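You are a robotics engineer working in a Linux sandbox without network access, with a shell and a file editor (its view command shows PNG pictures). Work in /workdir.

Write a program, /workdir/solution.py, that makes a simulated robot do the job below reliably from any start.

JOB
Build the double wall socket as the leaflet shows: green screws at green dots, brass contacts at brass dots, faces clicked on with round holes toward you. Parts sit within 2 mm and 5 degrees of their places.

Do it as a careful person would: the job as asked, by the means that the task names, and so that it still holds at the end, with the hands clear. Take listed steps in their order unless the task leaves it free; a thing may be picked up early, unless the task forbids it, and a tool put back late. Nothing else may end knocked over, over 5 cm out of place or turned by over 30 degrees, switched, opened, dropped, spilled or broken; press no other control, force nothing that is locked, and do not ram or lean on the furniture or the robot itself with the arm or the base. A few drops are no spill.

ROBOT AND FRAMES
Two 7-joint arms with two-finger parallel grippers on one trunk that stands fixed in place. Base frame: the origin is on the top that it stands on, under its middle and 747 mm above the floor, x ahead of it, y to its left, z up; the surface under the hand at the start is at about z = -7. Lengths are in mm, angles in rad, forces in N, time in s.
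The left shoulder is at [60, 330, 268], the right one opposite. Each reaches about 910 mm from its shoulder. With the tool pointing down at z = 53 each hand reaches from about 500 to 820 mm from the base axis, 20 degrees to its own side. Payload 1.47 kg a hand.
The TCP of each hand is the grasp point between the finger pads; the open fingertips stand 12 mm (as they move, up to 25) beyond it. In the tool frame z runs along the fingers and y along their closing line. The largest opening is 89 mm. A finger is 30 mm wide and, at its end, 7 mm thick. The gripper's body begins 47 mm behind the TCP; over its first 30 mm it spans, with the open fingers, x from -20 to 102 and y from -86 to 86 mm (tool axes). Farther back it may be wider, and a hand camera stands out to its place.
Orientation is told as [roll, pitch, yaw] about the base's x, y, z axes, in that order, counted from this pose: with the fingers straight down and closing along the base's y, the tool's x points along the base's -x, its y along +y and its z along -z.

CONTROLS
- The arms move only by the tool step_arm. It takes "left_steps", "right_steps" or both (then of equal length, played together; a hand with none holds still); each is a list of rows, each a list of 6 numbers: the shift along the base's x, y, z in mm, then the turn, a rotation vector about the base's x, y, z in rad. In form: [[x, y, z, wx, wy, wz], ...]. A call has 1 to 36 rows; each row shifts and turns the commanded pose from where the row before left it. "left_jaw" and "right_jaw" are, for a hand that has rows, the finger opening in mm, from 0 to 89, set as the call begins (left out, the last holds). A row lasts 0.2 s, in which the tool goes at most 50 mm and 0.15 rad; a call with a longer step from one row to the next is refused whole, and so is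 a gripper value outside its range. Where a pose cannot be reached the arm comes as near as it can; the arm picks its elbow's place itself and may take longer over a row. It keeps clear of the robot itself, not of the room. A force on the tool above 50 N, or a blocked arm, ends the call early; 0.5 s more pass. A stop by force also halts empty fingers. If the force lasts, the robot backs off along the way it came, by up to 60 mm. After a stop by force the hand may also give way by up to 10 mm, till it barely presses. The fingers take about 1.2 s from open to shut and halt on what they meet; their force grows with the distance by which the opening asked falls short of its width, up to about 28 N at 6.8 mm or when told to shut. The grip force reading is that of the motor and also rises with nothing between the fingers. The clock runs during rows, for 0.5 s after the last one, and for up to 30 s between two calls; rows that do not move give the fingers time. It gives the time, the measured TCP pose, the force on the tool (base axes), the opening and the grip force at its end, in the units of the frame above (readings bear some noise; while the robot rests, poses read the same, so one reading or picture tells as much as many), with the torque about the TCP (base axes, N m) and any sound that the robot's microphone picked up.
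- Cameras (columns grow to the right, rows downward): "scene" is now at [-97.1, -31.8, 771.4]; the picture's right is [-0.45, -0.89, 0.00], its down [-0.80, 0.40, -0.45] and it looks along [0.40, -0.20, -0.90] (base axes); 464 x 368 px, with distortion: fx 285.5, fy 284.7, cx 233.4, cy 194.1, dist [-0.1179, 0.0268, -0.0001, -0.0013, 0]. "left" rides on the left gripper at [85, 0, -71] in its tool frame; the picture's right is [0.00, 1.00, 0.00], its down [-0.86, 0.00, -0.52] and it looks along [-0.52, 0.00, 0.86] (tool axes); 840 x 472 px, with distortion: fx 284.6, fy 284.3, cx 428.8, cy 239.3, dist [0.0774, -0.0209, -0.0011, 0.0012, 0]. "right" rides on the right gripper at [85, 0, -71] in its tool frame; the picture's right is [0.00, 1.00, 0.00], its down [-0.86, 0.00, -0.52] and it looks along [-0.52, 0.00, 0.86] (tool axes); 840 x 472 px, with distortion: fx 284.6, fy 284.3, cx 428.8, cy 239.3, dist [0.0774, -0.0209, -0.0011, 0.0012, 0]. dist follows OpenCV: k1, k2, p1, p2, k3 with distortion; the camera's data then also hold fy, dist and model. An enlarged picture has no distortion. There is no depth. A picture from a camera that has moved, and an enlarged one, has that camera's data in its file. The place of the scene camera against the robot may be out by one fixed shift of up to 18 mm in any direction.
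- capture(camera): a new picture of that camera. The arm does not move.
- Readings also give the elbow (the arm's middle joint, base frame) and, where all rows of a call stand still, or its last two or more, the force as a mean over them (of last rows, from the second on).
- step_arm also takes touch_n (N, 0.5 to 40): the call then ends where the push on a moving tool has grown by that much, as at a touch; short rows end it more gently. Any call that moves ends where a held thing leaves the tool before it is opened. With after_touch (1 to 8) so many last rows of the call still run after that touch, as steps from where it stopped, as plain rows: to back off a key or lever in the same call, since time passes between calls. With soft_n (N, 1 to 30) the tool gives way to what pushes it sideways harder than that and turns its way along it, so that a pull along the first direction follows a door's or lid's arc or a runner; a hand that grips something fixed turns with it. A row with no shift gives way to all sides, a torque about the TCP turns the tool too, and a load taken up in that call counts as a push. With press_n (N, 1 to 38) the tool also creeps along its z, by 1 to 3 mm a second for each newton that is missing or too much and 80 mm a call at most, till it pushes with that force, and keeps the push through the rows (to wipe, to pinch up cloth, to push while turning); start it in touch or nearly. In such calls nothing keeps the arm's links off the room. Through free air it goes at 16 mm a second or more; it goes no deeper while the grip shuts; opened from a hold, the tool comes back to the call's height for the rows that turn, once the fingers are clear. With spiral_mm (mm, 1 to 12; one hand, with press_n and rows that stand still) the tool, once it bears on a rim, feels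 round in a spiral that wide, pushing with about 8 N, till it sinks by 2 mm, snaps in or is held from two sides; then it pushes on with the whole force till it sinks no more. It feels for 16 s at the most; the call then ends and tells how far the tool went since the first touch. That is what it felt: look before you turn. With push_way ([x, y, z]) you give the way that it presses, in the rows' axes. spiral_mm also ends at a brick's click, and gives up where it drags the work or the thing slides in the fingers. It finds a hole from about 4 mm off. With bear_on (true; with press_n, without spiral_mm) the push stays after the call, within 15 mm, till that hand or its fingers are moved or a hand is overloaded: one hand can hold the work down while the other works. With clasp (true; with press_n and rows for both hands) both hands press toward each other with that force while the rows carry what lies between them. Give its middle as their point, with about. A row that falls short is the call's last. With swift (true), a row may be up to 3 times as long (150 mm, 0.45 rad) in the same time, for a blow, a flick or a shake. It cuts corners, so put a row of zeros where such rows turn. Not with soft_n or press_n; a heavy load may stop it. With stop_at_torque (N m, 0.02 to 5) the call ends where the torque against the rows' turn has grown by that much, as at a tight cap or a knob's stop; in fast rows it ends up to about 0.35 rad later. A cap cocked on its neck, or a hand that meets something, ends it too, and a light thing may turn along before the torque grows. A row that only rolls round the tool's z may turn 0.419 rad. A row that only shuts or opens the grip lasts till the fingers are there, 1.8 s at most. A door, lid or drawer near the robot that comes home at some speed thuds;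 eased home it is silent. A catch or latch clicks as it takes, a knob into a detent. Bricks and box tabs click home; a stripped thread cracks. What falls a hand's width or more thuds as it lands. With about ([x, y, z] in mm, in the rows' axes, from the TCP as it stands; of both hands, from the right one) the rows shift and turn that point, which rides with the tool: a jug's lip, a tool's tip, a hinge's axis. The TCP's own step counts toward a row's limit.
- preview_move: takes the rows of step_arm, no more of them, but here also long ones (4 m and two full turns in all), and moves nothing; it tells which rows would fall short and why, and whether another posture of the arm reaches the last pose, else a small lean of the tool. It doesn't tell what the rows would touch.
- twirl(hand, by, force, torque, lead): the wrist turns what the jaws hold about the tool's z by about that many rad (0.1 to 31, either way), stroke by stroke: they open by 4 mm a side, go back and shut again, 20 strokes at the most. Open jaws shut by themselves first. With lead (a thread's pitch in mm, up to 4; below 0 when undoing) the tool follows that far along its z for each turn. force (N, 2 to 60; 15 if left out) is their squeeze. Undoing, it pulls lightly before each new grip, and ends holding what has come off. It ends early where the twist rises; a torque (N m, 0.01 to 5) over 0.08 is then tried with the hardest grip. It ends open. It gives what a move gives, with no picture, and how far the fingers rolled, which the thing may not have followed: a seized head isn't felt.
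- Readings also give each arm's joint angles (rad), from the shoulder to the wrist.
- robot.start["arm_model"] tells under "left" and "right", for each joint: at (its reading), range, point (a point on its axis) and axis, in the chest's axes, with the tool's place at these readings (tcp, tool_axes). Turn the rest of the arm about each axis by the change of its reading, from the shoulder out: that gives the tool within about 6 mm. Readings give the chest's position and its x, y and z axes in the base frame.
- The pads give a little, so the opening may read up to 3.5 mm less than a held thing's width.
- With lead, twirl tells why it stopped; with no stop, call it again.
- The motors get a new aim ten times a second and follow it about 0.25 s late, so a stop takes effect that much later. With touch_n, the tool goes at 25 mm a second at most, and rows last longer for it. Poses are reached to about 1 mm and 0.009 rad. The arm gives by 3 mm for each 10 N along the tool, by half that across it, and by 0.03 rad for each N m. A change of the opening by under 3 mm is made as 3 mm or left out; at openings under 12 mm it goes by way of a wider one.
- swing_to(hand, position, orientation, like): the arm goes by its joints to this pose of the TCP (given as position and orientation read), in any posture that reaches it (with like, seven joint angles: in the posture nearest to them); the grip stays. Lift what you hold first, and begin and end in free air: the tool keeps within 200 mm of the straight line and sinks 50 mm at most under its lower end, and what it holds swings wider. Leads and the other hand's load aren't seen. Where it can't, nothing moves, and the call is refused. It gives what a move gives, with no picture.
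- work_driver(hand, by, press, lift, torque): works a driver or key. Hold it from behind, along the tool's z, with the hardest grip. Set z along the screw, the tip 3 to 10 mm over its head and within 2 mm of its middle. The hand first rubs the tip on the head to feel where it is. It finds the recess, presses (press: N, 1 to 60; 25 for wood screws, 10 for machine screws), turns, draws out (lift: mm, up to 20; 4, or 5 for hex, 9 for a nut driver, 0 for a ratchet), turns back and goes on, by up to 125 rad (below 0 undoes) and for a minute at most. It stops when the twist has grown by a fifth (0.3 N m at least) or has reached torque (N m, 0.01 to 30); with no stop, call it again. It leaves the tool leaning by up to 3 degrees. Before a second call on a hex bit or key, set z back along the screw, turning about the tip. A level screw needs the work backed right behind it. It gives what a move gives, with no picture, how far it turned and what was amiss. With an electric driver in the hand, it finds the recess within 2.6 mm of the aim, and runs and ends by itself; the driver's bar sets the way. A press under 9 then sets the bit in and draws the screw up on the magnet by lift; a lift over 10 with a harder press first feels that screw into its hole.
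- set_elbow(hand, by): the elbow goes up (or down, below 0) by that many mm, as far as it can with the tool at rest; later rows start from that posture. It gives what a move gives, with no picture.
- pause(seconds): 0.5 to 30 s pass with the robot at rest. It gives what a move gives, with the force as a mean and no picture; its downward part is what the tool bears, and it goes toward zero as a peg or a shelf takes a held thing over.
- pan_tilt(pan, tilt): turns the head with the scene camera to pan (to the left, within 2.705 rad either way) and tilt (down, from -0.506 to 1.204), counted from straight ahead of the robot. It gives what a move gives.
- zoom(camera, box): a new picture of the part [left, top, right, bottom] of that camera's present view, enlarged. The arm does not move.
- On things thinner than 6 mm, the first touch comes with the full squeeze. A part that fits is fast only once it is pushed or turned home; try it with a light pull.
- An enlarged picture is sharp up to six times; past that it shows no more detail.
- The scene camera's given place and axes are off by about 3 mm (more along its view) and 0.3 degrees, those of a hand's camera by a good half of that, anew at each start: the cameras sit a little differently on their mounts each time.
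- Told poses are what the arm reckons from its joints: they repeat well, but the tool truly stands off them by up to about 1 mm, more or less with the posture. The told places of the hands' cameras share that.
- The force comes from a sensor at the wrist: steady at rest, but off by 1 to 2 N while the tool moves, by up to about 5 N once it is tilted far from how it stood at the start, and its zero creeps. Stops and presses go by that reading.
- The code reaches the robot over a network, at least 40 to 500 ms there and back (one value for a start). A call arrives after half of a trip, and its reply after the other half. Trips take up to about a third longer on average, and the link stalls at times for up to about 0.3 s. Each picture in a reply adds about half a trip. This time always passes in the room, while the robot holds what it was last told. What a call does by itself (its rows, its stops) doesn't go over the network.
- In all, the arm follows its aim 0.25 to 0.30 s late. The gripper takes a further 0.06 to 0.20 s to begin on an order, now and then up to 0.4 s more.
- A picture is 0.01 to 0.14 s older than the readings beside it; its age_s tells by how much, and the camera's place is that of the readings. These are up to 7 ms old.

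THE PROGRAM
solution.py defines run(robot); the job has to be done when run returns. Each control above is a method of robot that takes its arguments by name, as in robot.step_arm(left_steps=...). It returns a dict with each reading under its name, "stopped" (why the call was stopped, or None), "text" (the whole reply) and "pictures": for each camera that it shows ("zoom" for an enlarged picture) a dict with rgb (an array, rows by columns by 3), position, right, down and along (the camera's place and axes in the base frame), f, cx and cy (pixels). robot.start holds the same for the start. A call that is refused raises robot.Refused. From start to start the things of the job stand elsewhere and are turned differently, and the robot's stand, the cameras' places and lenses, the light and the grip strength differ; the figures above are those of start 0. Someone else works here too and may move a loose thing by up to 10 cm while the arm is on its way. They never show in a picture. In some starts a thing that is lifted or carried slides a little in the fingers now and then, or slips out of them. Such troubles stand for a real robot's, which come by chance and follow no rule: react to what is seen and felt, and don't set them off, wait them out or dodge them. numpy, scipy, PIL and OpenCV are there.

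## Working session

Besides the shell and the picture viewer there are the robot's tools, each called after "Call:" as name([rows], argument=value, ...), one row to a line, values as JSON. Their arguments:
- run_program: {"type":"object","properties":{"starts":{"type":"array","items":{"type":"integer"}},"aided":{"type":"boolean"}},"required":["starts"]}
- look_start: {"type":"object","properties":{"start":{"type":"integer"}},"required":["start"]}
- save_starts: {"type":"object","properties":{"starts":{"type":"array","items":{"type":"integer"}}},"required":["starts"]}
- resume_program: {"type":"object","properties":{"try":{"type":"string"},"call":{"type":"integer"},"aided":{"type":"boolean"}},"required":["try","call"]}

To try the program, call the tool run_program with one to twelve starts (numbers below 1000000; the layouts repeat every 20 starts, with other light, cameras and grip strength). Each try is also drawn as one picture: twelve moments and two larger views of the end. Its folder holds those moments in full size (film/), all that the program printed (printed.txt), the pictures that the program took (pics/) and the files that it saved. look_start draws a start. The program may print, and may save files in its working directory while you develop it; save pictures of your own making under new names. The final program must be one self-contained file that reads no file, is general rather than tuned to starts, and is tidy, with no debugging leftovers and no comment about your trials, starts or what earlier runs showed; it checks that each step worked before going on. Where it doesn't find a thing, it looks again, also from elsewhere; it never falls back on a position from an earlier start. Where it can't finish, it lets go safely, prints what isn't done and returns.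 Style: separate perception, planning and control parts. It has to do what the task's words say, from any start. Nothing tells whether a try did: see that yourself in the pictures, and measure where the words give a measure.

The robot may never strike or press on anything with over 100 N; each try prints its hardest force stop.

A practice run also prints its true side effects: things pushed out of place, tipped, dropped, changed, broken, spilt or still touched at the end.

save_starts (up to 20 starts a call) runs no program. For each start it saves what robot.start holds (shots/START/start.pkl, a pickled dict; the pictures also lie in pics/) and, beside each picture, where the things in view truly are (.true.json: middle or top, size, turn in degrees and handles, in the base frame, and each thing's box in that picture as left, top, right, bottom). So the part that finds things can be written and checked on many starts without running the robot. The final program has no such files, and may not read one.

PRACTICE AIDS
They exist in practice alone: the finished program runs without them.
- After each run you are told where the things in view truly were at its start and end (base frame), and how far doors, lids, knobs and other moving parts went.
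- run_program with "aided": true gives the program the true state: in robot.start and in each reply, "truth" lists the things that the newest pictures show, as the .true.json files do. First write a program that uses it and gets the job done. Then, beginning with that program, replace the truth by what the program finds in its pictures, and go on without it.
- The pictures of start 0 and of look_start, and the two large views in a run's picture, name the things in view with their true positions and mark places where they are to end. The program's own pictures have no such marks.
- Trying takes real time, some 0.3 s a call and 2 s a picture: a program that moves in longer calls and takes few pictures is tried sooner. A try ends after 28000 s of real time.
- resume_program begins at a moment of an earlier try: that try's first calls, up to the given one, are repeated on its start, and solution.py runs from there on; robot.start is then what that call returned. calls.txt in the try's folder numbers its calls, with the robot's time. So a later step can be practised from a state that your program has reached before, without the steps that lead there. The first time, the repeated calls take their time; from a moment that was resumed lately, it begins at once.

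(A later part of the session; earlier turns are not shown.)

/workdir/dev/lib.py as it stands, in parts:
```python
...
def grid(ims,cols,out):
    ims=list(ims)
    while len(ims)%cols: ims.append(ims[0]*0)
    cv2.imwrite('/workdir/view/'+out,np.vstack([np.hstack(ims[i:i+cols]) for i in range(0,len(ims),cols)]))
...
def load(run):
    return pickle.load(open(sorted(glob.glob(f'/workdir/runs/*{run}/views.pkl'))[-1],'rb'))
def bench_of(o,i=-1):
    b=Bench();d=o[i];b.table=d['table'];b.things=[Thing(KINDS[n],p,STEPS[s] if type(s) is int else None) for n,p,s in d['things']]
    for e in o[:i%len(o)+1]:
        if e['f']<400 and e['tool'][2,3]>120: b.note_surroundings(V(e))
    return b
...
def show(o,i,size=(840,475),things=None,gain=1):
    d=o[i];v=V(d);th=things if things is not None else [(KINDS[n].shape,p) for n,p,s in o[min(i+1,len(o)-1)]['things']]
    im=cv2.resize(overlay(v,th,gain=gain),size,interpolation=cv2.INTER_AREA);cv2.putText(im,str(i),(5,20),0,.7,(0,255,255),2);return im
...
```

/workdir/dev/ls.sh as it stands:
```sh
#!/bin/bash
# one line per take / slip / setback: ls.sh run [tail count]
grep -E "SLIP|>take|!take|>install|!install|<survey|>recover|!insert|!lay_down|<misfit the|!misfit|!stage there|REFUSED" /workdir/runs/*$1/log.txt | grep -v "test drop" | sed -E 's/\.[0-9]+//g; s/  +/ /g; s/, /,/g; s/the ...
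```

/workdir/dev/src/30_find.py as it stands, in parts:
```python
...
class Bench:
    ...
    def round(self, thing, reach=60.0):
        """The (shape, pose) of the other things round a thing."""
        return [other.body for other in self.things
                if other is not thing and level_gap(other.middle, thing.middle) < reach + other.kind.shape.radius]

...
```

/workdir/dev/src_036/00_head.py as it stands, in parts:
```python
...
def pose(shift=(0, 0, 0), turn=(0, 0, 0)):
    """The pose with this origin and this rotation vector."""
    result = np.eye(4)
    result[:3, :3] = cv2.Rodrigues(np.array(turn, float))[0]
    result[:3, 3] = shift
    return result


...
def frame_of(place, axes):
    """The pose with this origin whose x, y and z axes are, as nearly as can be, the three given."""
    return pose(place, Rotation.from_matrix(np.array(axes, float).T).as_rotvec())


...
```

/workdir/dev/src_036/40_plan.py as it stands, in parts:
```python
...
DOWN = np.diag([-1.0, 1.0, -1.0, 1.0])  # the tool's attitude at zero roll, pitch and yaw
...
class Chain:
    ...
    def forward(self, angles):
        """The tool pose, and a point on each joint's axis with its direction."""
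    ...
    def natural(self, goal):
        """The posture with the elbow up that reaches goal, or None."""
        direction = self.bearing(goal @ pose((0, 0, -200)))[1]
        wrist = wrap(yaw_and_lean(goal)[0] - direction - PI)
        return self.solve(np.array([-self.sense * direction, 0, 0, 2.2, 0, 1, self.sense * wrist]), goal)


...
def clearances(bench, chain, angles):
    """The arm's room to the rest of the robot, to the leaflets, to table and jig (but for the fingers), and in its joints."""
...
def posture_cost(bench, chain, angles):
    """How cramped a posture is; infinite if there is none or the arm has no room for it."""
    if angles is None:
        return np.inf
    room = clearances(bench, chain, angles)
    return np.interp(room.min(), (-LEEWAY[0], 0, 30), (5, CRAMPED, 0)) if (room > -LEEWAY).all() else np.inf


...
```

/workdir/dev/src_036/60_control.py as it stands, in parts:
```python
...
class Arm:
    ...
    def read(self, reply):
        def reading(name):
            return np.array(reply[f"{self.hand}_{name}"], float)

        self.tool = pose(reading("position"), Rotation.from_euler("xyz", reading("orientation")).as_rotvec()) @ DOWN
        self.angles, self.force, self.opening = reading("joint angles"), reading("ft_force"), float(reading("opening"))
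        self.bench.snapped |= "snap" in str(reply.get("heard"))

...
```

```bash
cd /workdir/dev; for r in 128 130 131; do echo == $r; W=135 ./ls.sh 037_start$r 24; done
```

```text
== 128
 692 1574 v205 >recover face [334 235 -0]
 705 1580 v215 >take left face@[395,217,17,180,0,161] tool[392,211,27,-0,-15,71] w63 o73 c5 ->[318,231,19,-114,0,-7]
 719 1638 v216 SLIP
 720 1640 v216 >recover face [370 226 -0]
 732 1645 v225 >take right face@[380,228,17,180,0,23] tool[373,245,19,-0,-0,-66] w63 o73 c6 ->[318,231,19,-114,0,-7]
 755 1748 v227 >take right face@[318,231,19,-114,0,-7] tool[319,236,19,-0,0,-97] w63 o73 c2 ->[314,247,16,-90,0,-142]
 759 1765 v228 !take a face is no longer where it was
 761 1769 v228 >recover face [319 240. -0]
 772 1773 v236 >take left face@[321,252,17,-180,0,172] tool[320,244,27,-0,-15,82] w63 o73 c4 ->[318,231,19,-114,0,-7]
 793 1855 v238 >take right face@[319,231,18,-114,-0,-7] tool[319,237,19,0,0,-97] w63 o73 c2 ->[314,247,16,-90,0,-142]
 803 1890 v239 !take a face is no longer where it was
 805 1894 v239 >recover face [320 240 -0]
 818 1900 v248 >take left face@[320,252,17,180,0,172] tool[319,245,27,-0,-15,82] w63 o73 c4 ->[318,241,19,-114,0,-7]
 839 1978 v250 >take right face@[318,241,18,-114,-0,-7] tool[320,252,23,0,0,-97] w63 o73 c2 ->[302,344,16,-90,0,-52]
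 851 2015 v251 !take a face is no longer where it was
 853 2020 v251 >recover face [319 249 -0]
 865 2023 v260 >take left face@[320,262,17,180,0,172] tool[320,261,27,-0,-15,82] w63 o73 c4 ->[303,204,19,-114,0,-52]
 886 2106 v262 >take right face@[302,205,19,-114,-0,-51] tool[311,211,24,0,0,-141] w63 o73 c2 ->[348,350,16,-90,0,-7]
 896 2141 v263 !take a face is no longer where it was
 898 2145 v263 >recover face [309 210 -0]
 911 2151 v272 >take left face@[319,218,17,179,0,128] tool[324,222,27,0,-15,-141] w63 o73 c5 ->[313,234,19,114,0,127]
 932 2229 v274 >take right face@[313,235,18,114,-0,127] tool[317,238,19,-0,0,-142] w63 o73 c2 ->[314,247,16,90,0,37]
 942 2262 v275 !take a face is no longer where it was
 942 2262 v275 !install a face could not be built in
== 130
 305 625 v131 SLIP
 307 628 v131 >recover bracket [298 207 -9. ]
 326 634 v146 >take right bracket@[296,192,10,-2,6,11] tool[301,181,37,-2,6,11] w4 o20 c1 ->[298,207,3,0,0,-5]
 339 688 v147 SLIP
 341 691 v147 >recover bracket [297 207. -8]
 359 695 v162 >take right bracket@[296,194,9,-7,4,3] tool[306,196,42,-4,0,-86] w8 o15 c2 ->[280,320,-8,0,0,129]
 375 765 v164 !lay_down the right arm falls short of a pose
 379 769 v164 >take right bracket@[279,320,-8,0,-0,129] tool[289,328,18,-0,0,-50] w4 o9 c2 ->[298,207,3,0,0,-5]
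 381 770 v164 !take the right hand finds no way to a bracket
 385 781 v164 >take left bracket@[500,490,11,179,-0,174] tool[501,504,15,-0,-25,-95] w66 o82 c7 ->[489,490,7,90,0,84]
 385 781 v164 !take the right arm finds no way to its side
 386 798 v164 >take left bracket@[500,490,11,179,-0,174] tool[501,504,15,-0,-25,-95] w66 o82 c7 ->[489,490,7,90,0,84]
 386 798 v164 !take the right arm finds no way to its side
 387 815 v164 >take left bracket@[500,490,11,179,-0,174] tool[501,504,15,-0,-25,-95] w66 o82 c7 ->[489,490,7,90,0,84]
 393 815 v164 !take the right arm finds no way to its side
 394 833 v164 >take left bracket@[500,490,11,179,-0,174] tool[501,504,15,-0,-25,-95] w66 o82 c7 ->[489,490,7,90,0,84]
 394 833 v164 !take the right arm finds no way to its side
 395 849 v164 >take left bracket@[500,490,11,179,-0,174] tool[501,504,15,-0,-25,-95] w66 o82 c7 ->[489,490,7,90,0,84]
 395 849 v164 !take the right arm finds no way to its side
 396 866 v164 >take left bracket@[500,490,11,179,-0,174] tool[501,504,15,-0,-25,-95] w66 o82 c7 ->[489,490,7,90,0,84]
 404 866 v164 !take the right arm finds no way to its side
 405 884 v164 >take left bracket@[500,490,11,179,-0,174] tool[501,504,15,-0,-25,-95] w66 o82 c7 ->[489,490,7,90,0,84]
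 405 884 v164 !take the right arm finds no way to its side
 405 884 v164 !install a bracket could not be built in
== 131
 821 1749 v259 >take left face@[289,363,11,-179,-0,3] tool[290,349,22,-0,-25,93] w63 o73 c5 ->[279,429,10,90,0,3]
 837 1812 v260 REFUSED swing_to it found no way there; nothing moved
 848 1822 v260 REFUSED swing_to it found no way there; nothing moved
 854 1825 v260 REFUSED swing_to it found no way there; nothing moved
 865 1834 v260 REFUSED swing_to it found no way there; nothing moved
 876 1855 v261 >take left face@[290,340,9,90,-0,-176] tool[289,366,26,-0,-25,-86] w63 o73 c1 ->[280,210,-6,0,0,-41]
 881 1869 v262 !take a face is no longer where it was
 882 1871 v262 >recover face [290 349 -6]
 895 1876 v271 >take right face@[288,370,11,179,-0,-176] tool[289,356,27,0,-25,93] w63 o73 c5 ->[283,333,10,-90,0,-41]
 933 2009 v273 >take left face@[314,263,9,-89,-0,-41] tool[332,283,27,0,-25,-131] w63 o73 c1 ->[290,210,-6,0,0,138]
 943 2038 v274 !take a face is no longer where it was
 944 2040 v274 >recover face [320 270 -6]
 957 2045 v283 >take left face@[333,284,11,179,-0,138] tool[334,285,21,-0,-15,-131] w63 o73 c6 ->[284,273,13,114,0,138]
 972 2103 v285 >take right face@[285,273,13,114,-0,138] tool[292,281,14,-0,-0,-131] w63 o73 c2 ->[283,333,10,90,0,138]
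 982 2136 v286 !take a face is no longer where it was
 984 2139 v286 >recover face [290 280. -6]
 997 2145 v295 >take left face@[298,290,11,-180,-0,138] tool[299,291,21,-0,-15,-131] w63 o73 c5 ->[284,273,13,114,0,138]
1018 2214 v297 >take right face@[284,273,13,114,-0,138] tool[291,281,13,-0,-0,-131] w63 o73 c2 ->[283,333,10,90,0,138]
1028 2246 v298 !take a face is no longer where it was
1030 2251 v298 >recover face [290 280. -6]
1043 2256 v307 >take left face@[297,289,11,-180,-0,138] tool[298,290,21,-0,-15,-131] w63 o73 c5 ->[284,273,13,114,0,138]
1064 2324 v309 >take right face@[284,273,13,114,-0,138] tool[291,281,14,-0,0,-131] w63 o73 c2 ->[283,333,10,90,0,138]
1074 2356 v310 !take a face is no longer where it was
1074 2356 v310 !install a face could not be built in
```

```bash
cd /workdir/dev; for r in 129:26 132:5 133:8 134:22 135:26; do echo == $r; W=125 ./ls.sh 037_start${r%:*} ${r#*:} | sed 's/ *[0-9]* v[0-9]* / /'; done
```

```text
== 129:26
 475 >take left bracket@[256,225,-4,-60,0,-90] tool[275,217,28,-0,-15,179] w8 o24 c1 ->[230,130,-9,0,0,100]
 489 SLIP
 490 >recover bracket [260 203 -9]
 502 >take right bracket@[191,223,11,179,-0,-105] tool[187,224,18,0,-15,164] w66 o82 c8 ->[220,160,11,180,0,-124]
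 519 SLIP
 520 >recover bracket [220. 159 -9]
 535 >take right bracket@[213,186,11,179,0,-117] tool[213,186,15,-0,0,152] w66 o82 c9 ->[230,150,11,180,0,-124]
 548 SLIP
 550 >recover bracket [230. 150. -9]
 573 >take left bracket@[223,153,11,-180,-0,-127] tool[220,155,18,0,-15,142] w66 o82 c15 ->[230,140,11,180,0,-124]
 591 SLIP
 592 >recover bracket [230 139 -9]
 603 >take right bracket@[226,137,11,179,-0,-122] tool[226,137,15,-0,-0,-32] w66 o82 c16 ->[230,130,11,180,0,-124]
 621 >take right bracket@[229,130,11,179,0,-124] tool[229,130,15,-0,0,145] w66 o82 c6 ->[230,130,11,180,0,-124]
 636 >take right bracket@[229,130,11,-179,0,-124] tool[229,130,15,-0,0,145] w66 o82 c12 ->[230,130,11,180,0,-124]
 650 >take right bracket@[230,130,11,-179,0,-124] tool[230,130,15,-0,0,145] w66 o82 c12 ->[230,130,11,180,0,-124]
 664 >take right bracket@[230,130,11,-179,0,-124] tool[230,130,15,-0,0,145] w66 o82 c12 ->[230,130,11,180,0,-124]
 678 >take right bracket@[230,130,11,-179,0,-124] tool[230,130,15,-0,0,145] w66 o82 c12 ->[230,130,11,180,0,-124]
 692 >take right bracket@[230,130,11,-179,0,-124] tool[230,130,15,-0,0,145] w66 o82 c12 ->[230,130,11,180,0,-124]
 706 >take right bracket@[230,130,11,-179,0,-124] tool[230,130,15,-0,0,145] w66 o82 c12 ->[230,130,11,180,0,-124]
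 720 >take right bracket@[230,130,11,-179,0,-124] tool[230,130,15,-0,-0,145] w66 o82 c12 ->[230,130,11,180,0,-124]
 734 >take right bracket@[230,130,11,-179,0,-124] tool[230,130,15,-0,0,145] w66 o82 c12 ->[230,130,11,180,0,-124]
 748 >take right bracket@[229,130,11,-179,0,-124] tool[229,130,15,-0,-0,145] w66 o82 c12 ->[230,130,11,180,0,-124]
 762 >take right bracket@[230,129,11,179,0,-124] tool[230,129,15,-0,0,145] w66 o82 c12 ->[230,130,11,180,0,-124]
 776 >take right bracket@[230,129,11,-179,0,-124] tool[230,129,15,-0,0,145] w66 o82 c12 ->[230,130,11,180,0,-124]
 790 !install a bracket could not be built in
== 132:5
1096 >recover face [383 425 -6]
1108 >take left face@[372,457,12,-180,0,-106] tool[384,454,21,-0,-15,163] w63 o73 c7 ->[368,451,14,-114,0,-8]
1123 >take left face@[369,451,13,-114,-0,-8] tool[370,456,14,0,-0,-98] w63 o73 c2 ->[358,390,10,-90,0,-8]
1128 !take a face is no longer where it was
1128 !install a face could not be built in
== 133:8
1064 >take left face@[238,83,13,-180,-0,121] tool[239,83,23,-0,-15,-148] w63 o73 c4 ->[257,94,15,114,0,-58]
1084 >take right face@[257,94,15,114,-0,-58] tool[248,88,25,-0,0,31] w63 o73 c2 ->[257,94,12,90,0,-58]
1093 !take a face is no longer where it was
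1095 >recover face [250 89 -4]
1107 >take left face@[239,83,13,-179,-0,121] tool[240,83,23,-0,-15,-148] w63 o73 c4 ->[257,94,15,114,0,-58]
1127 >take right face@[256,94,15,114,-0,-58] tool[247,88,25,-0,0,31] w63 o73 c2 ->[257,94,12,90,0,-58]
1136 !take a face is no longer where it was
1136 !install a face could not be built in
== 134:22
 661 >take left face@[434,292,-2,-0,-0,95] tool[434,292,23,-0,-0,95] w34 o44 c-1 ->[306,-53,23,-0,-0,-9]
 695 >install face(0,-26,14)
 695 >take left face@[102,-243,-2,-0,-0,-40] tool[116,-227,21,-0,55,49] w63 o73 c3 ->[280,70,-2,0,0,80]
 720 >take left face@[280,70,-2,-0,0,79] tool[280,70,23,0,-0,-100] w34 o44 c-2 ->[298,-104,24,0,0,-9]
 735 SLIP
 744 >take right face@[340,60,-3,-0,-0,35] tool[340,60,22,0,0,-144] w34 o44 c-1 ->[298,-104,24,0,0,-9]
 754 !take a face is no longer where it was
 756 >recover face [340 60 -2]
 809 !stage there is no way to take a face
 810 >recover face [340 60 -2]
 862 !stage there is no way to take a face
 863 >recover face [340 60 -2]
 914 !stage there is no way to take a face
 915 >recover face [340 60 -2]
 967 !stage there is no way to take a face
 968 >recover face [340 60 -2]
1019 !stage there is no way to take a face
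1020 >recover face [340 60 -2]
1072 !stage there is no way to take a face
1073 >recover face [340 60 -2]
1125 !stage there is no way to take a face
1125 !install a face could not be built in
== 135:26
 105 SLIP
 107 >recover wall plate [271. 45 -3]
 113 >take left wall plate@[293,-0,12,1,-15,174] tool[311,-1,34,1,-15,174] w21 o35 c-0 ->[450,510,-3,0,0,-11]
 129 >take left bracket@[335,387,-3,-0,0,176] tool[336,400,23,-0,0,176] w4 o9 c0 ->[330,212,8,-0,0,-11]
 142 SLIP
 144 >recover bracket [323 328 -3]
 159 >take left bracket@[368,384,16,179,-0,123] tool[379,391,20,-0,-25,-146] w66 o82 c6 ->[304,438,12,90,0,33]
 175 >take right bracket@[244,311,-3,0,0,30] tool[250,300,23,0,0,30] w4 o9 c1 ->[330,212,8,-0,0,-11]
 198 >install bracket(0,-26,0)
 198 >take left bracket@[305,438,11,89,-0,34] tool[305,436,28,0,25,-55] w66 o71 c1 ->[313,422,5,55,-7,-150]
 207 !take a bracket is no longer where it was
 208 >recover bracket [310 429 -4. ]
 337 <survey None table -4 missing ['bracket','brass'] 
 338 >recover bracket [310 429 -4. ]
 413 <survey None table -4 missing ['bracket','brass'] 
 414 >recover bracket [310 429 -4. ]
 542 <survey None table -4 missing ['bracket','brass'] 
 543 >recover bracket [310 429 -4. ]
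 618 <survey None table -4 missing ['bracket','brass'] 
 619 >recover bracket [310 429 -4. ]
 747 <survey None table -4 missing ['bracket'] 
 748 >recover bracket [310 429 -4. ]
 824 <survey None table -4 missing ['bracket','brass'] 
 825 >recover bracket [310 429 -4. ]
 955 <survey None table -4 missing ['bracket','brass'] 
 955 !install a bracket could not be built in
```

```bash
cd /workdir/dev; cat src/40_plan.py
```

```text
# ======================================================================================================================
# Planning
# ======================================================================================================================

DOWN = np.diag([-1.0, 1.0, -1.0, 1.0])  # the tool's attitude at zero roll, pitch and yaw
HIGH = 370.0  # at this TCP height the hand clears everything on the table
HEADROOM = 52.0  # over the table, what travels clears the parts and the jig
OVERVIEW = 107.0  # from this TCP height over the table, the camera sees the jig past the fingers
TIGHT_ELBOW, STRAIGHT_WRIST = 3.08, 0.22  # beyond these joint angles, a small move of the tool may jerk the arm round
CRAMPED = 1.5  # the cost of a posture with no room to spare
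LEEWAY = np.array([15, 0, 0, 0])  # how far the clearances may fall below zero: the robot is modelled on the large side
TURNS = np.array([0, 1, -1, 2, -2, 3, -3, 4]) * PI / 4
RANDOM = np.random.default_rng(0)

# Spheres (centre, radius) round the fingers, the gripper's body, its camera and the flange, in the tool frame.
HAND_SPHERES = np.array([(0, 0, 0, 34), (0, 0, -72, 28), (0, 48, -56, 28), (0, -48, -56, 28), (45, 0, -78, 28),
                         (80, 0, -72, 28), (0, 0, -120, 50), (0, 0, -185, 44), (0, 0, -245, 40)], float)


def tool_pose(place, yaw, lean=(0, 0)):
    """The tool pointing down, turned by yaw, then leant by a level rotation vector."""
    return pose(place, (*lean, 0)) @ flat_pose((0, 0, 0), yaw) @ DOWN


def yaw_and_lean(tool):
    lean = unit(np.cross(UP, -tool[:3, 2])) * tilt_of(tool @ DOWN)
    return yaw_of(pose(turn=-lean) @ tool @ DOWN), lean[:2]


def backed_off(tool, rise):
    """The tool drawn back along its fingers until it is that much higher."""
    return tool @ pose((0, 0, rise / tool[2, 2]))


def line(start, goal, step, turn_step):
    """Evenly spaced poses after start up to goal."""
    shift, turn = origin(goal) - origin(start), turn_between(start, goal)
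    count = max(1, int(np.ceil(max(np.linalg.norm(shift) / step, np.linalg.norm(turn) / turn_step))))
    attitude = shifted(start, -origin(start))
    return [pose(origin(start) + shift * share, turn * share) @ attitude for share in np.arange(1, count + 1) / count]


class Chain:
    """The kinematics of one arm."""

    def __init__(self, start, hand):
        model = start["arm_model"][hand]
        chest = frame_of(start["chest position"], start["chest axes"])
        self.home = np.array(model["at"])
        self.low, self.high = np.array(model["range"]).T
        self.points = apply(chest, model["point"])
        self.axes = unit(model["axis"]) @ chest[:3, :3].T
        self.tool = chest @ frame_of(model["tcp"], model["tool_axes"])
        self.cross = np.cross(np.eye(3), self.axes[:, None])
        self.base = self.points[0, :2]
        self.sense = -np.sign(self.axes[0, 2])  # the two arms count their upright joints in opposite ways
        # What the arm keeps off, as (place, heights, radius): the mast, its foot, both bases and the parked upper arm.
        side, other = np.sign(self.base[1]), self.base * [1, -1]
        self.columns = [((0, 0), (0, 800), 18), ((0, 0), (0, 45), 52), (self.base, (0, 280), 80), (other, (0, 280), 78),
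                        (other + (40 + 17 * side, 75 * side), (253, 560), 58)]

    def forward(self, angles):
        """The tool pose, and a point on each joint's axis with its direction."""
        change = (angles - self.home)[:, None, None]
        turns = np.eye(3) + np.sin(change) * self.cross + (1 - np.cos(change)) * self.cross @ self.cross
        frame, points, axes = np.eye(4), np.empty((7, 3)), np.empty((7, 3))
        turn, shift = frame[:3, :3], frame[:3, 3]
        for joint in range(7):
            points[joint], axes[joint] = turn @ self.points[joint] + shift, turn @ self.axes[joint]
            turn[:] = turn @ turns[joint]
            shift[:] = points[joint] - turn @ self.points[joint]
        return frame @ self.tool, points, axes

    def solve(self, angles, goal):
        """The posture that reaches goal with the least joint motion, or None if that leaves a joint's range."""
        for _ in range(25):
            tool, points, axes = self.forward(angles)
            miss = np.r_[(origin(goal) - origin(tool)) / 300, turn_between(tool, goal)]
            if np.abs(miss).max() < 2e-3:
                return angles if self.slack(angles) > 0 else None
            jacobian = np.vstack([np.cross(axes, origin(tool) - points).T / 300, axes.T])
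            step = jacobian.T @ np.linalg.solve(jacobian @ jacobian.T + 1e-3 * np.eye(6), miss)
            angles = angles + step / max(1, np.abs(step).max() / 0.4)
        return None

    def slack(self, angles):
        return min((angles - self.low).min(), (self.high - angles).min())

    def bearing(self, tool):
        """Distance and direction of the tool from the arm's base."""
        offset = origin(tool)[:2] - self.base
        return np.linalg.norm(offset), np.arctan2(offset[1], offset[0])

    def natural(self, goal):
        """The posture with the elbow up that reaches goal, or None."""
        direction = self.bearing(goal @ pose((0, 0, -200)))[1]
        wrist = wrap(yaw_and_lean(goal)[0] - direction - PI)
        return self.solve(np.array([-self.sense * direction, 0, 0, 2.2, 0, 1, self.sense * wrist]), goal)


def column_distance(points, place, heights):
    """Distances of points from an upright line segment."""
    return np.hypot(np.linalg.norm(points[:, :2] - place, axis=1), points[:, 2] - np.clip(points[:, 2], *heights))


def clearances(bench, chain, angles):
    """The arm's room to the rest of the robot, to the leaflets, to table and jig (but for the fingers), and in its joints."""
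    tool, joints, _ = chain.forward(angles)
    centres = np.vstack([apply(tool, HAND_SPHERES[:, :3]), np.linspace(joints[5], joints[3], 5)])
    radii = np.r_[HAND_SPHERES[:, 3], [48] * 5]
    robot = [column_distance(centres, place, heights) - radius for place, heights, radius in chain.columns]
    below = [centres[:, 2] - bench.table - 20,
             *[JIG_SPACE.distance(apply(inverse(jig.pose), centres)) for jig in bench.all_of(JIG)]]
    play = min(TIGHT_ELBOW - angles[3], angles[5] - STRAIGHT_WRIST, chain.slack(angles) - 0.04)
    return np.array([(robot - radii).min(), (bench.tall_distance(centres) - radii).min() - 8, (below - radii)[:, 1:].min(),
                     180 * play])


def posture_cost(bench, chain, angles):
    """How cramped a posture is; infinite if there is none or the arm has no room for it."""
    if angles is None:
        return np.inf
    room = clearances(bench, chain, angles)
    return np.interp(room.min(), (-LEEWAY[0], 0, 30), (5, CRAMPED, 0)) if (room > -LEEWAY).all() else np.inf


def load_clearances(bench, chain, points):
    """The room that the fingers and what they hold have to the robot's feet, to the leaflets and over the work."""
    feet = min(column_distance(points, place, (0, 300)).min() for place in (chain.base, chain.base * [1, -1], (0, 0)))
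    return np.array([feet - 60, bench.tall_distance(points).min() - 8, points[:, 2].min() - bench.table - HEADROOM + 5])


class Router:
    """Finds clear paths for an arm with its load, which is given as points in the tool frame.

    The robot picks the least joint motion for each step, so a path that is taken backwards retraces its postures.
    """

    def __init__(self, bench, chain, load):
        self.bench, self.chain, self.load = bench, chain, load

    def room(self, angles):
        points = apply(self.chain.forward(angles)[0], self.load)
        return np.r_[clearances(self.bench, self.chain, angles), load_clearances(self.bench, self.chain, points)]

    def can_swing(self, angles, last):
        """Whether the arm has room to go from one posture to another with all joints turning evenly."""
        rooms = [self.room(posture) for posture in np.linspace(angles, last, 3 + int(np.abs(last - angles).max() / 0.2))]
        return (np.min(rooms, axis=0) >= np.minimum(np.minimum(rooms[0], rooms[-1]) - 2, 0)).all()

    def trace(self, angles, path):
        """The posture at the end of a path, or None if the path is more cramped anywhere than where it begins."""
        least = np.minimum(self.room(angles) - 2, 0)
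        for tool in path:
            angles = self.chain.solve(angles, tool)
            if angles is None or (self.room(angles) < least).any():
                return None
        return angles

    def direct(self, angles, start, goal):
        """Clear paths between two poses over the work, lowest first, each with the posture it ends in."""
        for level in (None, 190.0, HIGH):
            ends = [tool if level is None else at_height(tool, max(level, tool[2, 3])) for tool in (start, goal)]
            for crossing in crossings(self.chain, angles, *ends):
                crossing = [raised(tool, max(0, self.bench.table + HEADROOM - 3 - apply(tool, self.load)[:, 2].min()))
                            for tool in [ends[0], *crossing]]
                path = [*line(start, crossing[0], 60, 0.3), *crossing[1:], *line(crossing[-1], goal, 60, 0.3)]
                last = self.trace(angles, path)
                if last is not None:
                    yield path, last

    def winding(self, angles, start, goal):
        """Like direct, but after the first the paths begin with a few random steps, which lead out of a cramped place."""
        tree, fresh = [([start], angles)], True
        for _ in range(250):
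            path, posture = tree[-1]
            for rest, last in itertools.islice(self.direct(posture, path[-1], goal), int(fresh)):
                yield path + rest, last
            path, posture = tree[RANDOM.integers(len(tree), size=2).max()]
            shift, turn = RANDOM.normal([(0, 0, 15), (0, 0, 0)], [[35], [0.2]]) * RANDOM.uniform(0.4, 1.3)
            aside = pose(origin(path[-1]) + shift, turn)
            leg = line(path[-1], aside @ shifted(path[-1], -origin(path[-1])), 20, 0.12)
            posture = self.trace(posture, leg)
            fresh = posture is not None
            if fresh:
                tree.append((path + leg, posture))

    def approaches(self, goal):
        """Paths that lead from an open place in front of the arm to goal and end with the elbow up.

        Each comes with the posture in which it has to begin.
        """
        angles, base = self.chain.natural(goal), self.chain.base
        for share in (0.4, 1.0, 0.4) if np.isfinite(posture_cost(self.bench, self.chain, angles)) else ():
            halt = (base[0] + 290, share * base[1], 200)
            yaw = self.chain.bearing(pose(halt))[1] + PI + 0.8 * self.chain.sense * angles[6]
            for path, posture in itertools.islice(self.winding(angles, goal, tool_pose(halt, yaw)), 1):
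                yield path[::-1], posture


def crossings(chain, angles, start, goal):
    """Ways from start to goal, straight and curved round the arm's base; the wrist turns the way that it has room."""
    (yaw, lean), (last_yaw, last_lean) = yaw_and_lean(start), yaw_and_lean(goal)
    (radius, direction), (last_radius, last_direction) = chain.bearing(start), chain.bearing(goal)
    wrist = chain.sense * angles[6] - (last_direction - direction)
    spin = wrap(wrist + last_yaw - yaw) - wrist
    count = 2 + int(max(gap(start, goal)[0] / 45, abs(spin) / 0.3, np.linalg.norm(last_lean - lean) / 0.15))
    shares = np.arange(1, count + 1) / count
    straight = origin(start) + np.outer(shares, origin(goal) - origin(start))
    directions = direction + shares * (last_direction - direction)
    for bulge in (None, 0, 90, -90):
        places = straight.copy()
        if bulge is not None:
            radii = radius + shares * (last_radius - radius) + bulge * np.sin(PI * shares)
            places[:, :2] = chain.base + radii[:, None] * np.c_[np.cos(directions), np.sin(directions)]
        yield [tool_pose(place, yaw + share * spin, lean + share * (last_lean - lean))
               for place, share in zip(places, shares)]
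```

```bash
cd /workdir/dev; export OMP_NUM_THREADS=1 OPENBLAS_NUM_THREADS=1; f() { awk -v a=$2 -v b=$3 '$1>=a && $1<=b' ../runs/037_start$1/log.txt | grep -v "  fit \|<travel\|looks\|identify\|>settle\|>feel\|confirm\|>measure" | sed -E 's/(\.[0-9])[0-9]+/\1/g; s/  +/ /g; s/^ *([0-9]+) [0-9.]+/\1/' | cut -c1-160; }; f 135 163 176; echo; f 130 363 381; echo; f 134 733 744
cat > t.py <<'E'
from lib import *
import re
o=load('037_start135');L=open('/workdir/runs/037_start135/log.txt').read()
i=int(re.search(r'\n 175 .* v(\d+)',L).group(1));j=int(re.search(r'\n 207 .* v(\d+)',L).group(1))
ims=[show(o,k,size=(600,340),things=[]) for k in(i,j,j+1)]
o=load('037_start134');L=open('/workdir/runs/037_start134/log.txt').read();i=int(re.search(r'\n 744 .* v(\d+)',L).group(1))
ims+=[show(o,k,size=(600,340),things=[]) for k in(i,i+2,i+5)]
grid(ims,3,'a.png')
E
python3 t.py
```

```text
163 v61 <swing None tool [399.8, 405.4, 71.9, -0.1, -24.9, -146.2] off [0. 0. 0.] F [-0.1 0.3 0.4] o 82.9
165 v62 <settle None tool [399.6, 405.5, 68.0, 0.4, -25.1, -146.3] off [0.2 0.2 0. ] F [0.2 0.2 0.5] o 82.9
166 v62 <feel None tool [380.5, 392.6, 20.0, 0.4, -25.1, -146.3] off [-0.0 -0.0 0. ] F [0. 0.3 0.4] o 82.9
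168 v62 >lay_down .
168 v62 >travel [302.1, 441.7, 78.7, 180.0, -64.9, -56.1] (188, 3) .
170 v62 >swing [302.1, 441.7, 78.8, -179.9, -65.0, -56.2] [-1.1 0.2 -0.1 2.6 0.9 1.3 -2.9]
171 v62 <swing None tool [301.9, 441.8, 79.0, 0.4, 64.9, 124.2] off [0. 0. 0.] F [0.3 0.9 0.3] o 67.2
172 v63 <measure_grip [-12.0, 0.2, 10.4, -25.7, 0.1, -90.1] 
173 v63 <feel None tool [302.8, 441.9, 26.9, -0.8, 64.5, 123.1] off [ 0.6 -0.0 0. ] F [-0.4 1.2 1.3] o 67.2
173 v63 >let_go
175 v63 >take right bracket@[244.4, 311.3, -3.9, 0.0, 0.0, 30.8] tool[250.9, 300.5, 23.1, 0.0, 0.0, 30.8] w4.6 o9.1 c1.4 ->[330.6, 212.9, 8.0, -0.0, 0.1, -11.1]
175 v63 >travel [120.1, 710.0, 370.0, 180.0, 0.0, 90.0]

364 v163 <settle None tool [311.0, 196.3, 90.5, -4.5, 0.1, -86.4] off [ 0.2 0.0 -0. ] F [-0.2 0.2 0. ] o 15.5
365 v163 <feel None tool [306.8, 196.3, 42.4, -4.5, 0.1, -86.4] off [-0. 0.3 -0.1 ] F [-0.1 0.2 0. ] o 15.5
367 v163 >lay_down .
367 v163 >travel [277.6, 327.7, 76.2, -180.0, -7.9, -140.2] (188, 3) .
370 v164 <measure_grip [-1.3, -7.7, 33.2, 171.9, -0.0, 90.0] 
371 v164 <feel None tool [277.1, 328.1, 24.3, 0.1, 8.0, 39.9] off [-0.5 0.0 0. ] F [-0.2 0.1 0.9] o 8.1
371 v164 >let_go
375 v164 !let_go the right arm falls short of a pose
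375 v164 !lay_down the right arm falls short of a pose
375 v164 !stage the right arm falls short of a pose
375 v164 >free_hand
379 v164 >take right bracket@[279.4, 320.0, -8.8, 0.0, -0.0, 129.9] tool[289.1, 328.1, 18.3, -0.0, 0.0, -50.0] w4.6 o9.1 c2.3 ->[298.0, 207.0, 3.0, 0.0, 0.0, -5
380 v164 >travel [289.2, 328.1, 70.3, -179.9, -0.0, 129.9]
380 v164 APPROACH 15 [ 0.9 -0.3 -0.3 2.4 -0.1 1.0 -0.7]
381 v164 PREVIEW right hand would fall short: row 6, 7, 8, 9, 10, 14 (row 6: the arm would meet the other arm; short by 13.0 mm and 0.0 rad; another posture of 
381 v164 APPROACH 19 [ 0.5 -0.7 -0.5 2.6 -0.3 1.1 -0.5]
381 v164 APPROACH 15 [ 0.9 -0.3 -0.3 2.4 -0.1 1.0 -0.7]
381 v164 !take the right hand finds no way to a bracket
381 v164 >free_hand

735 v337 STOP stopped in row 1 (left hand): the force on the tool passed its limit at 50 N (the readings are from after the stop); the commanded pose is now the
735 v337 SLIP
735 v337 !travel test drop 4
735 v337 !insert test drop 4
735 v337 >free_hand
737 v337 >lay_down .
737 v337 >travel [340.2, 60.1, 76.0, 180.0, 0.0, 35.1] (20, 3) .
739 v337 >swing [340.2, 60.2, 76.0, -179.9, -0.0, 35.1] [ 0.8 0. -0. 2.5 -0. 0.6 1.4]
740 v337 <swing None tool [340.0, 60.1, 75.6, 0.1, 0.1, -144.9] off [0. 0. 0.] F [ 0. -0.2 0. ] o 6.0
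741 v338 !measure_grip the face isn't seen in the fingers
742 v338 <feel None tool [340.5, 60.6, 22.5, 0.1, 0.1, -144.9] off [0.3 0.4 0. ] F [ 0. -0.2 0.2] o 6.0
742 v338 >let_go
744 v338 >take right face@[340.3, 60.4, -3.7, -0.1, -0.1, 35.1] tool[340.2, 60.4, 22.4, 0.1, 0.1, -144.9] w34 o44 c-1.5 ->[298.0, -104.0, 24.3, 0.0, 0.0, -9.7]
744 v338 >travel [120.0, 710.0, 370.0, 180.0, 0.0, 90.0]
744 v338 APPROACH 19 [-0.5 -0.7 1. 2.4 0.6 1.2 -0.4]
```

View /workdir/view/a.png

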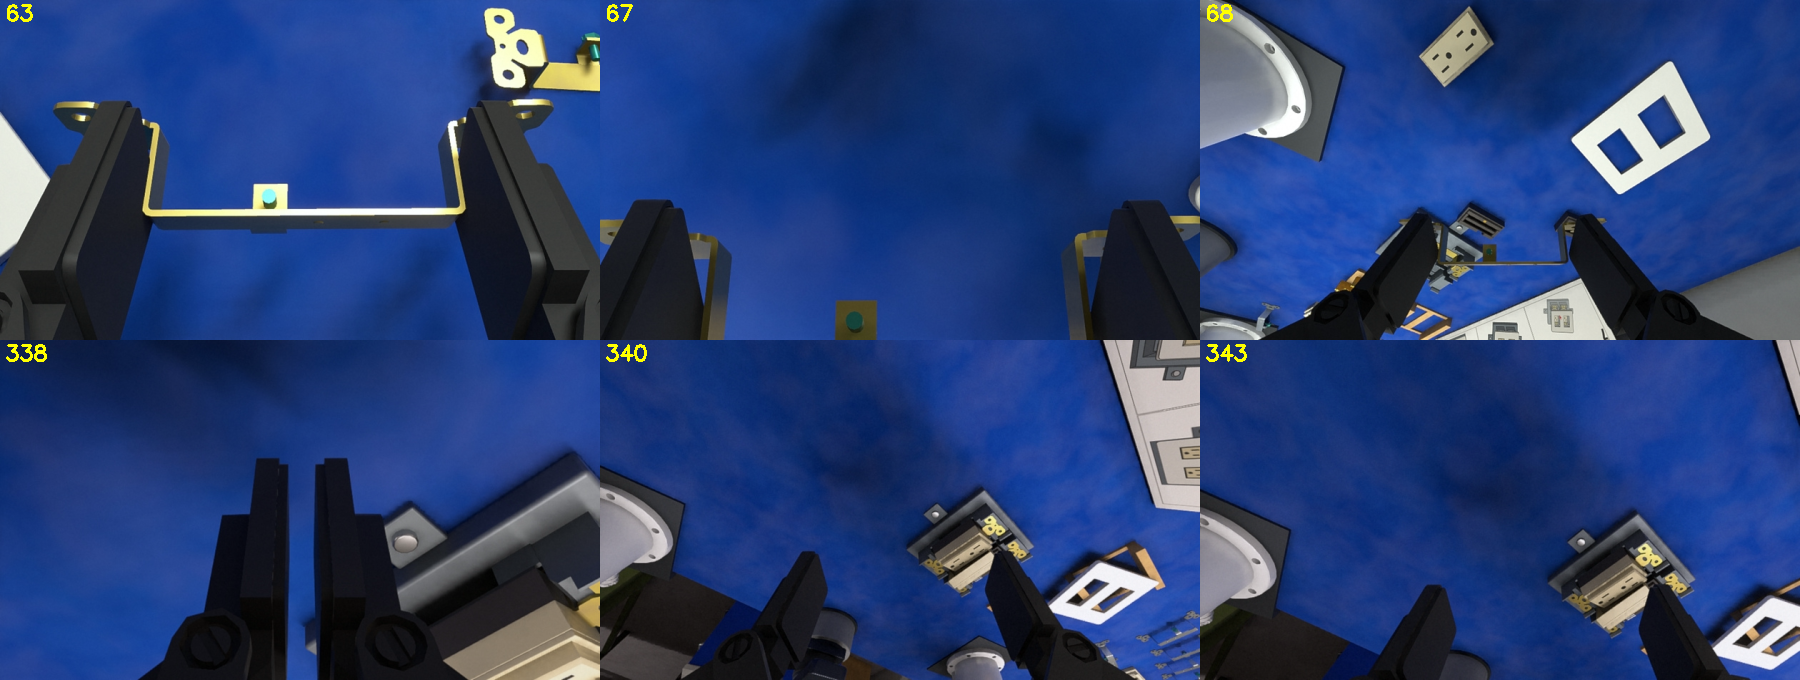

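```bash
cd /workdir/dev; export OMP_NUM_THREADS=1 OPENBLAS_NUM_THREADS=1; awk '$1>=381 && $1<=394' ../runs/037_start130/log.txt | grep "PREVIEW\|APPROACH\|travel" | sed -E 's/(\.[0-9])[0-9]+/\1/g; s/  +/ /g; s/right hand would fall short//; s/another posture.*//' | cut -c1-170 | head -14
cat > t.py <<'E'
from lib import *
o=load('037_start130');b=bench_of(o)
for z in(24,76,100):
    T=pose((277,328,z),Rotation.from_euler('xyz',np.radians([0,8,40])).as_rotvec())@DOWN;q=CH['right'].natural(T);print(q,clearances(b,CH['right'],q),CH['right'].forward(q)[1][[3,5]].round())
print(CH['left'].low,CH['left'].high)
for x in(220,300,380):
  for z in(150,250):
    for h,s in(('left',1),('right',-1)):
        r=[]
        for roll in(0,45,-45,90,-90):
            T=frame_of((x,0,z),[(0,0,1),(-s,0,0),(0,-s,0)]);T[:3,1]=np.cross(T[:3,2],T[:3,0]);T=T@pose(turn=(0,0,np.radians(roll)))
            q=CH[h].natural(T);q2=CH[h].natural(T@pose((0,0,-100)));r.append((round(posture_cost(b,CH[h],q),1),round(posture_cost(b,CH[h],q2),1)))
            if roll==0:q0=q
        print(x,z,h,q0,np.array(r).tolist())
E
python3 t.py
```

```text
 381 770.7 v164 PREVIEW : row 6, 7, 8, 9, 10, 14 (row 6: the arm would meet the other arm; short by 13.0 mm and 0.0 rad; 
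 381 770.7 v164 APPROACH 19 [ 0.5 -0.7 -0.5 2.6 -0.3 1.1 -0.5]
 381 770.7 v164 APPROACH 15 [ 0.9 -0.3 -0.3 2.4 -0.1 1.0 -0.7]
 381 770.7 v164 <travel False 
 385 781.6 v164 >travel [119.9, -709.8, 370.0, -180.0, 0.0, -90.0]
 385 781.6 v164 APPROACH 19 [-0.5 -0.7 1. 2.4 0.6 1.2 -0.4]
 385 781.6 v164 APPROACH 15 [-0.6 -0.7 0.5 2.6 0.4 1.1 -0.2]
 385 781.6 v164 APPROACH 19 [-0.5 -0.7 1. 2.4 0.6 1.2 -0.4]
 385 781.6 v164 <travel False 
 386 798.6 v164 >travel [119.9, -709.8, 370.0, -180.0, 0.0, -90.0]
 386 798.6 v164 APPROACH 19 [-0.5 -0.7 1. 2.4 0.6 1.2 -0.4]
 386 798.6 v164 APPROACH 15 [-0.6 -0.7 0.5 2.6 0.4 1.1 -0.2]
 386 798.6 v164 APPROACH 19 [-0.5 -0.7 1. 2.4 0.6 1.2 -0.4]
 386 798.6 v164 <travel False 
[ 1.22  1.29  0.02  0.57  0.05  1.4  -2.62] [ 64.52 178.97  39.8   70.51] [[160. -51. 300.]
 [277. 279. 278.]]
[ 1.22  1.3   0.02  0.41  0.05  1.56 -2.61] [ 64.49 204.09  67.25  72.08] [[160. -51. 297.]
 [278. 278. 329.]]Traceback (most recent call last):
  File "/workdir/dev/t.py", line 4, in <module>
    T=pose((277,328,z),Rotation.from_euler('xyz',np.radians([0,8,40])).as_rotvec())@DOWN;q=CH['right'].natural(T);print(q,clearances(b,CH['right'],q),CH['right'].forward(q)[1][[3,5]].round())
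                                                                                                                          ~~~~~~~~~~^^^^^^^^^^^^^^^^^
  File "/workdir/dev/src/40_plan.py", line 108, in clearances
    tool, joints, _ = chain.forward(angles)
                      ~~~~~~~~~~~~~^^^^^^^^
  File "/workdir/dev/src/40_plan.py", line 64, in forward
    change = (angles - self.home)[:, None, None]
              ~~~~~~~^~~~~~~~~~~
TypeError: unsupported operand type(s) for -: 'NoneType' and 'float'
```

```bash
cd /workdir/dev; export OMP_NUM_THREADS=1 OPENBLAS_NUM_THREADS=1; sed -i 's/for z in(24,76,100)/for z in()/' t.py; python3 t.py; grep "^ *385\b" ../runs/037_start130/calls.txt | cut -c1-300; awk '$1>=387 && $1<=394' ../runs/037_start130/log.txt | grep PREVIEW | head -3 | cut -c1-260; cat > /workdir/solution.py <<'E'
def run(robot):
    print(robot.start['right_joint angles'],robot.start['right_position'],robot.start['right_elbow'])
    for i in range(3):
        r=robot.step_arm(right_steps=[[-3,-9,0,0,0,0]]*2+[[0]*6]);print(r['right_joint angles'],r['right_position'],r['right_elbow'])
E
```

```text
[-3.05 -2.02 -3.05 -0.05 -3.05 -1.66 -3.05] [3.05 2.06 3.05 3.16 3.05 3.11 3.05]
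220 150 left [ 1.38  0.05 -0.87  3.01  2.08  1.56 -3.04] [[inf, inf], [inf, inf], [0.9, 1.4], [inf, inf], [0.9, 1.4]]
220 150 right [ 1.38  0.06 -0.87  3.01  2.08  1.56 -3.04] [[inf, inf], [0.9, 1.4], [inf, inf], [0.9, 1.4], [inf, inf]]
220 250 left [ 1.3  -0.76 -0.73  3.05  1.98  0.8  -2.78] [[1.3, inf], [inf, inf], [1.3, inf], [inf, inf], [1.3, inf]]
220 250 right [ 1.3  -0.76 -0.73  3.05  1.98  0.8  -2.78] [[1.3, inf], [1.3, inf], [inf, inf], [1.3, inf], [inf, inf]]
300 150 left [ 0.8   0.19 -0.44  2.79  1.95  1.58 -2.94] [[0.9, 1.2], [inf, inf], [0.0, 0.0], [inf, inf], [0.0, 0.0]]
300 150 right [ 0.8   0.19 -0.44  2.79  1.95  1.58 -2.94] [[0.9, 1.2], [0.0, 0.0], [inf, inf], [0.0, 0.0], [inf, inf]]
300 250 left [ 0.9  -0.31 -0.5   2.85  1.86  1.23 -2.65] [[0.0, 0.1], [inf, inf], [0.0, 0.1], [inf, inf], [0.0, 0.1]]
300 250 right [ 0.9  -0.31 -0.5   2.85  1.86  1.23 -2.65] [[0.0, 0.1], [0.0, 0.1], [inf, inf], [0.0, 0.1], [inf, inf]]
380 150 left [ 0.48  0.32 -0.21  2.55  1.86  1.55 -2.85] [[0.1, 0.3], [inf, inf], [0.0, 0.0], [inf, inf], [0.0, 0.0]]
380 150 right [ 0.48  0.32 -0.21  2.55  1.86  1.55 -2.85] [[0.1, 0.3], [0.0, 0.0], [inf, inf], [0.0, 0.0], [inf, inf]]
380 250 left [ 0.59 -0.03 -0.3   2.61  1.81  1.41 -2.6 ] [[0.0, 0.0], [inf, inf], [0.0, 0.0], [inf, inf], [0.0, 0.0]]
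380 250 right [ 0.59 -0.03 -0.3   2.61  1.81  1.41 -2.6 ] [[0.0, 0.0], [0.0, 0.0], [inf, inf], [0.0, 0.0], [inf, inf]]
385 781.6 s step_arm
 388  815.1 v164     PREVIEW right hand would fall short: row 5 (row 5: the arm would meet the other arm; short by 11.0 mm and 0.035 rad; another posture of the arm reaches the last pose)
 389  815.1 v164     PREVIEW right hand would fall short: row 5 (row 5: the arm would meet the other arm; short by 11.0 mm and 0.035 rad; another posture of the arm reaches the last pose)
 390  815.1 v164     PREVIEW right hand would fall short: row 5 (row 5: the arm would meet the other arm; short by 11.0 mm and 0.035 rad; another posture of the arm reaches the last pose)
```

Call:
resume_program(try="037_start130", call=385)

```text
start 130: the program ran to its end; ended at 785 s after 3 calls; force stops 0; side effects: none; picture: runs/038_start130/film.png
truly, at the start (base frame, mm): socket bracket middle [289.0, 355.0, 1.0], turned 15.0 degrees; socket back middle [415.0, 334.0, -1.0], turned -38.0 degrees; socket bracket middle [245.0, 461.0, 1.0], turned 173.0 degrees; socket back middle [327.0, 585.0, -1.0], turned 108.0 degrees; wall plate middle [171.0, -188.0, 7.0], turned -130.0 degrees; socket face middle [350.0, -193.0, 0.0], turned 77.0 degrees; socket face middle [398.0, 545.0, 0.0], turned -117.0 degrees; leaflet middle [595.0, 104.0, 124.0], turned -95.0 degrees; zinc bracket middle [404.0, -281.0, 1.0], turned 9.0 degrees
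truly, at the end (base frame, mm): socket bracket middle [501.0, 491.0, 1.0], turned 174.0 degrees; socket back middle [415.0, 334.0, -1.0], turned -38.0 degrees; socket bracket middle [280.0, 320.0, 1.0], turned 130.0 degrees; socket back middle [327.0, 585.0, -1.0], turned 108.0 degrees; wall plate middle [171.0, -188.0, 7.0], turned -130.0 degrees; socket face middle [350.0, -193.0, 0.0], turned 77.0 degrees; socket face middle [398.0, 545.0, 0.0], turned -117.0 degrees; leaflet middle [595.0, 104.0, 124.0], turned -95.0 degrees
[1.196, 1.293, 0.136, 0.354, -0.058, 1.607, -2.597] [281.6, 325.3, 97.0] [161.9, -52.2, 298.2]
[1.152, 1.004, 0.145, 0.885, -0.049, 1.368, -2.59] [275.5, 307.9, 97.4] [164.9, -76.0, 382.1]
[1.133, 0.89, 0.154, 1.087, -0.047, 1.279, -2.588] [269.7, 289.6, 96.8] [162.9, -91.0, 411.9]
[1.115, 0.801, 0.161, 1.244, -0.045, 1.213, -2.587] [263.9, 271.2, 96.9] [160.9, -104.9, 435.0]
```

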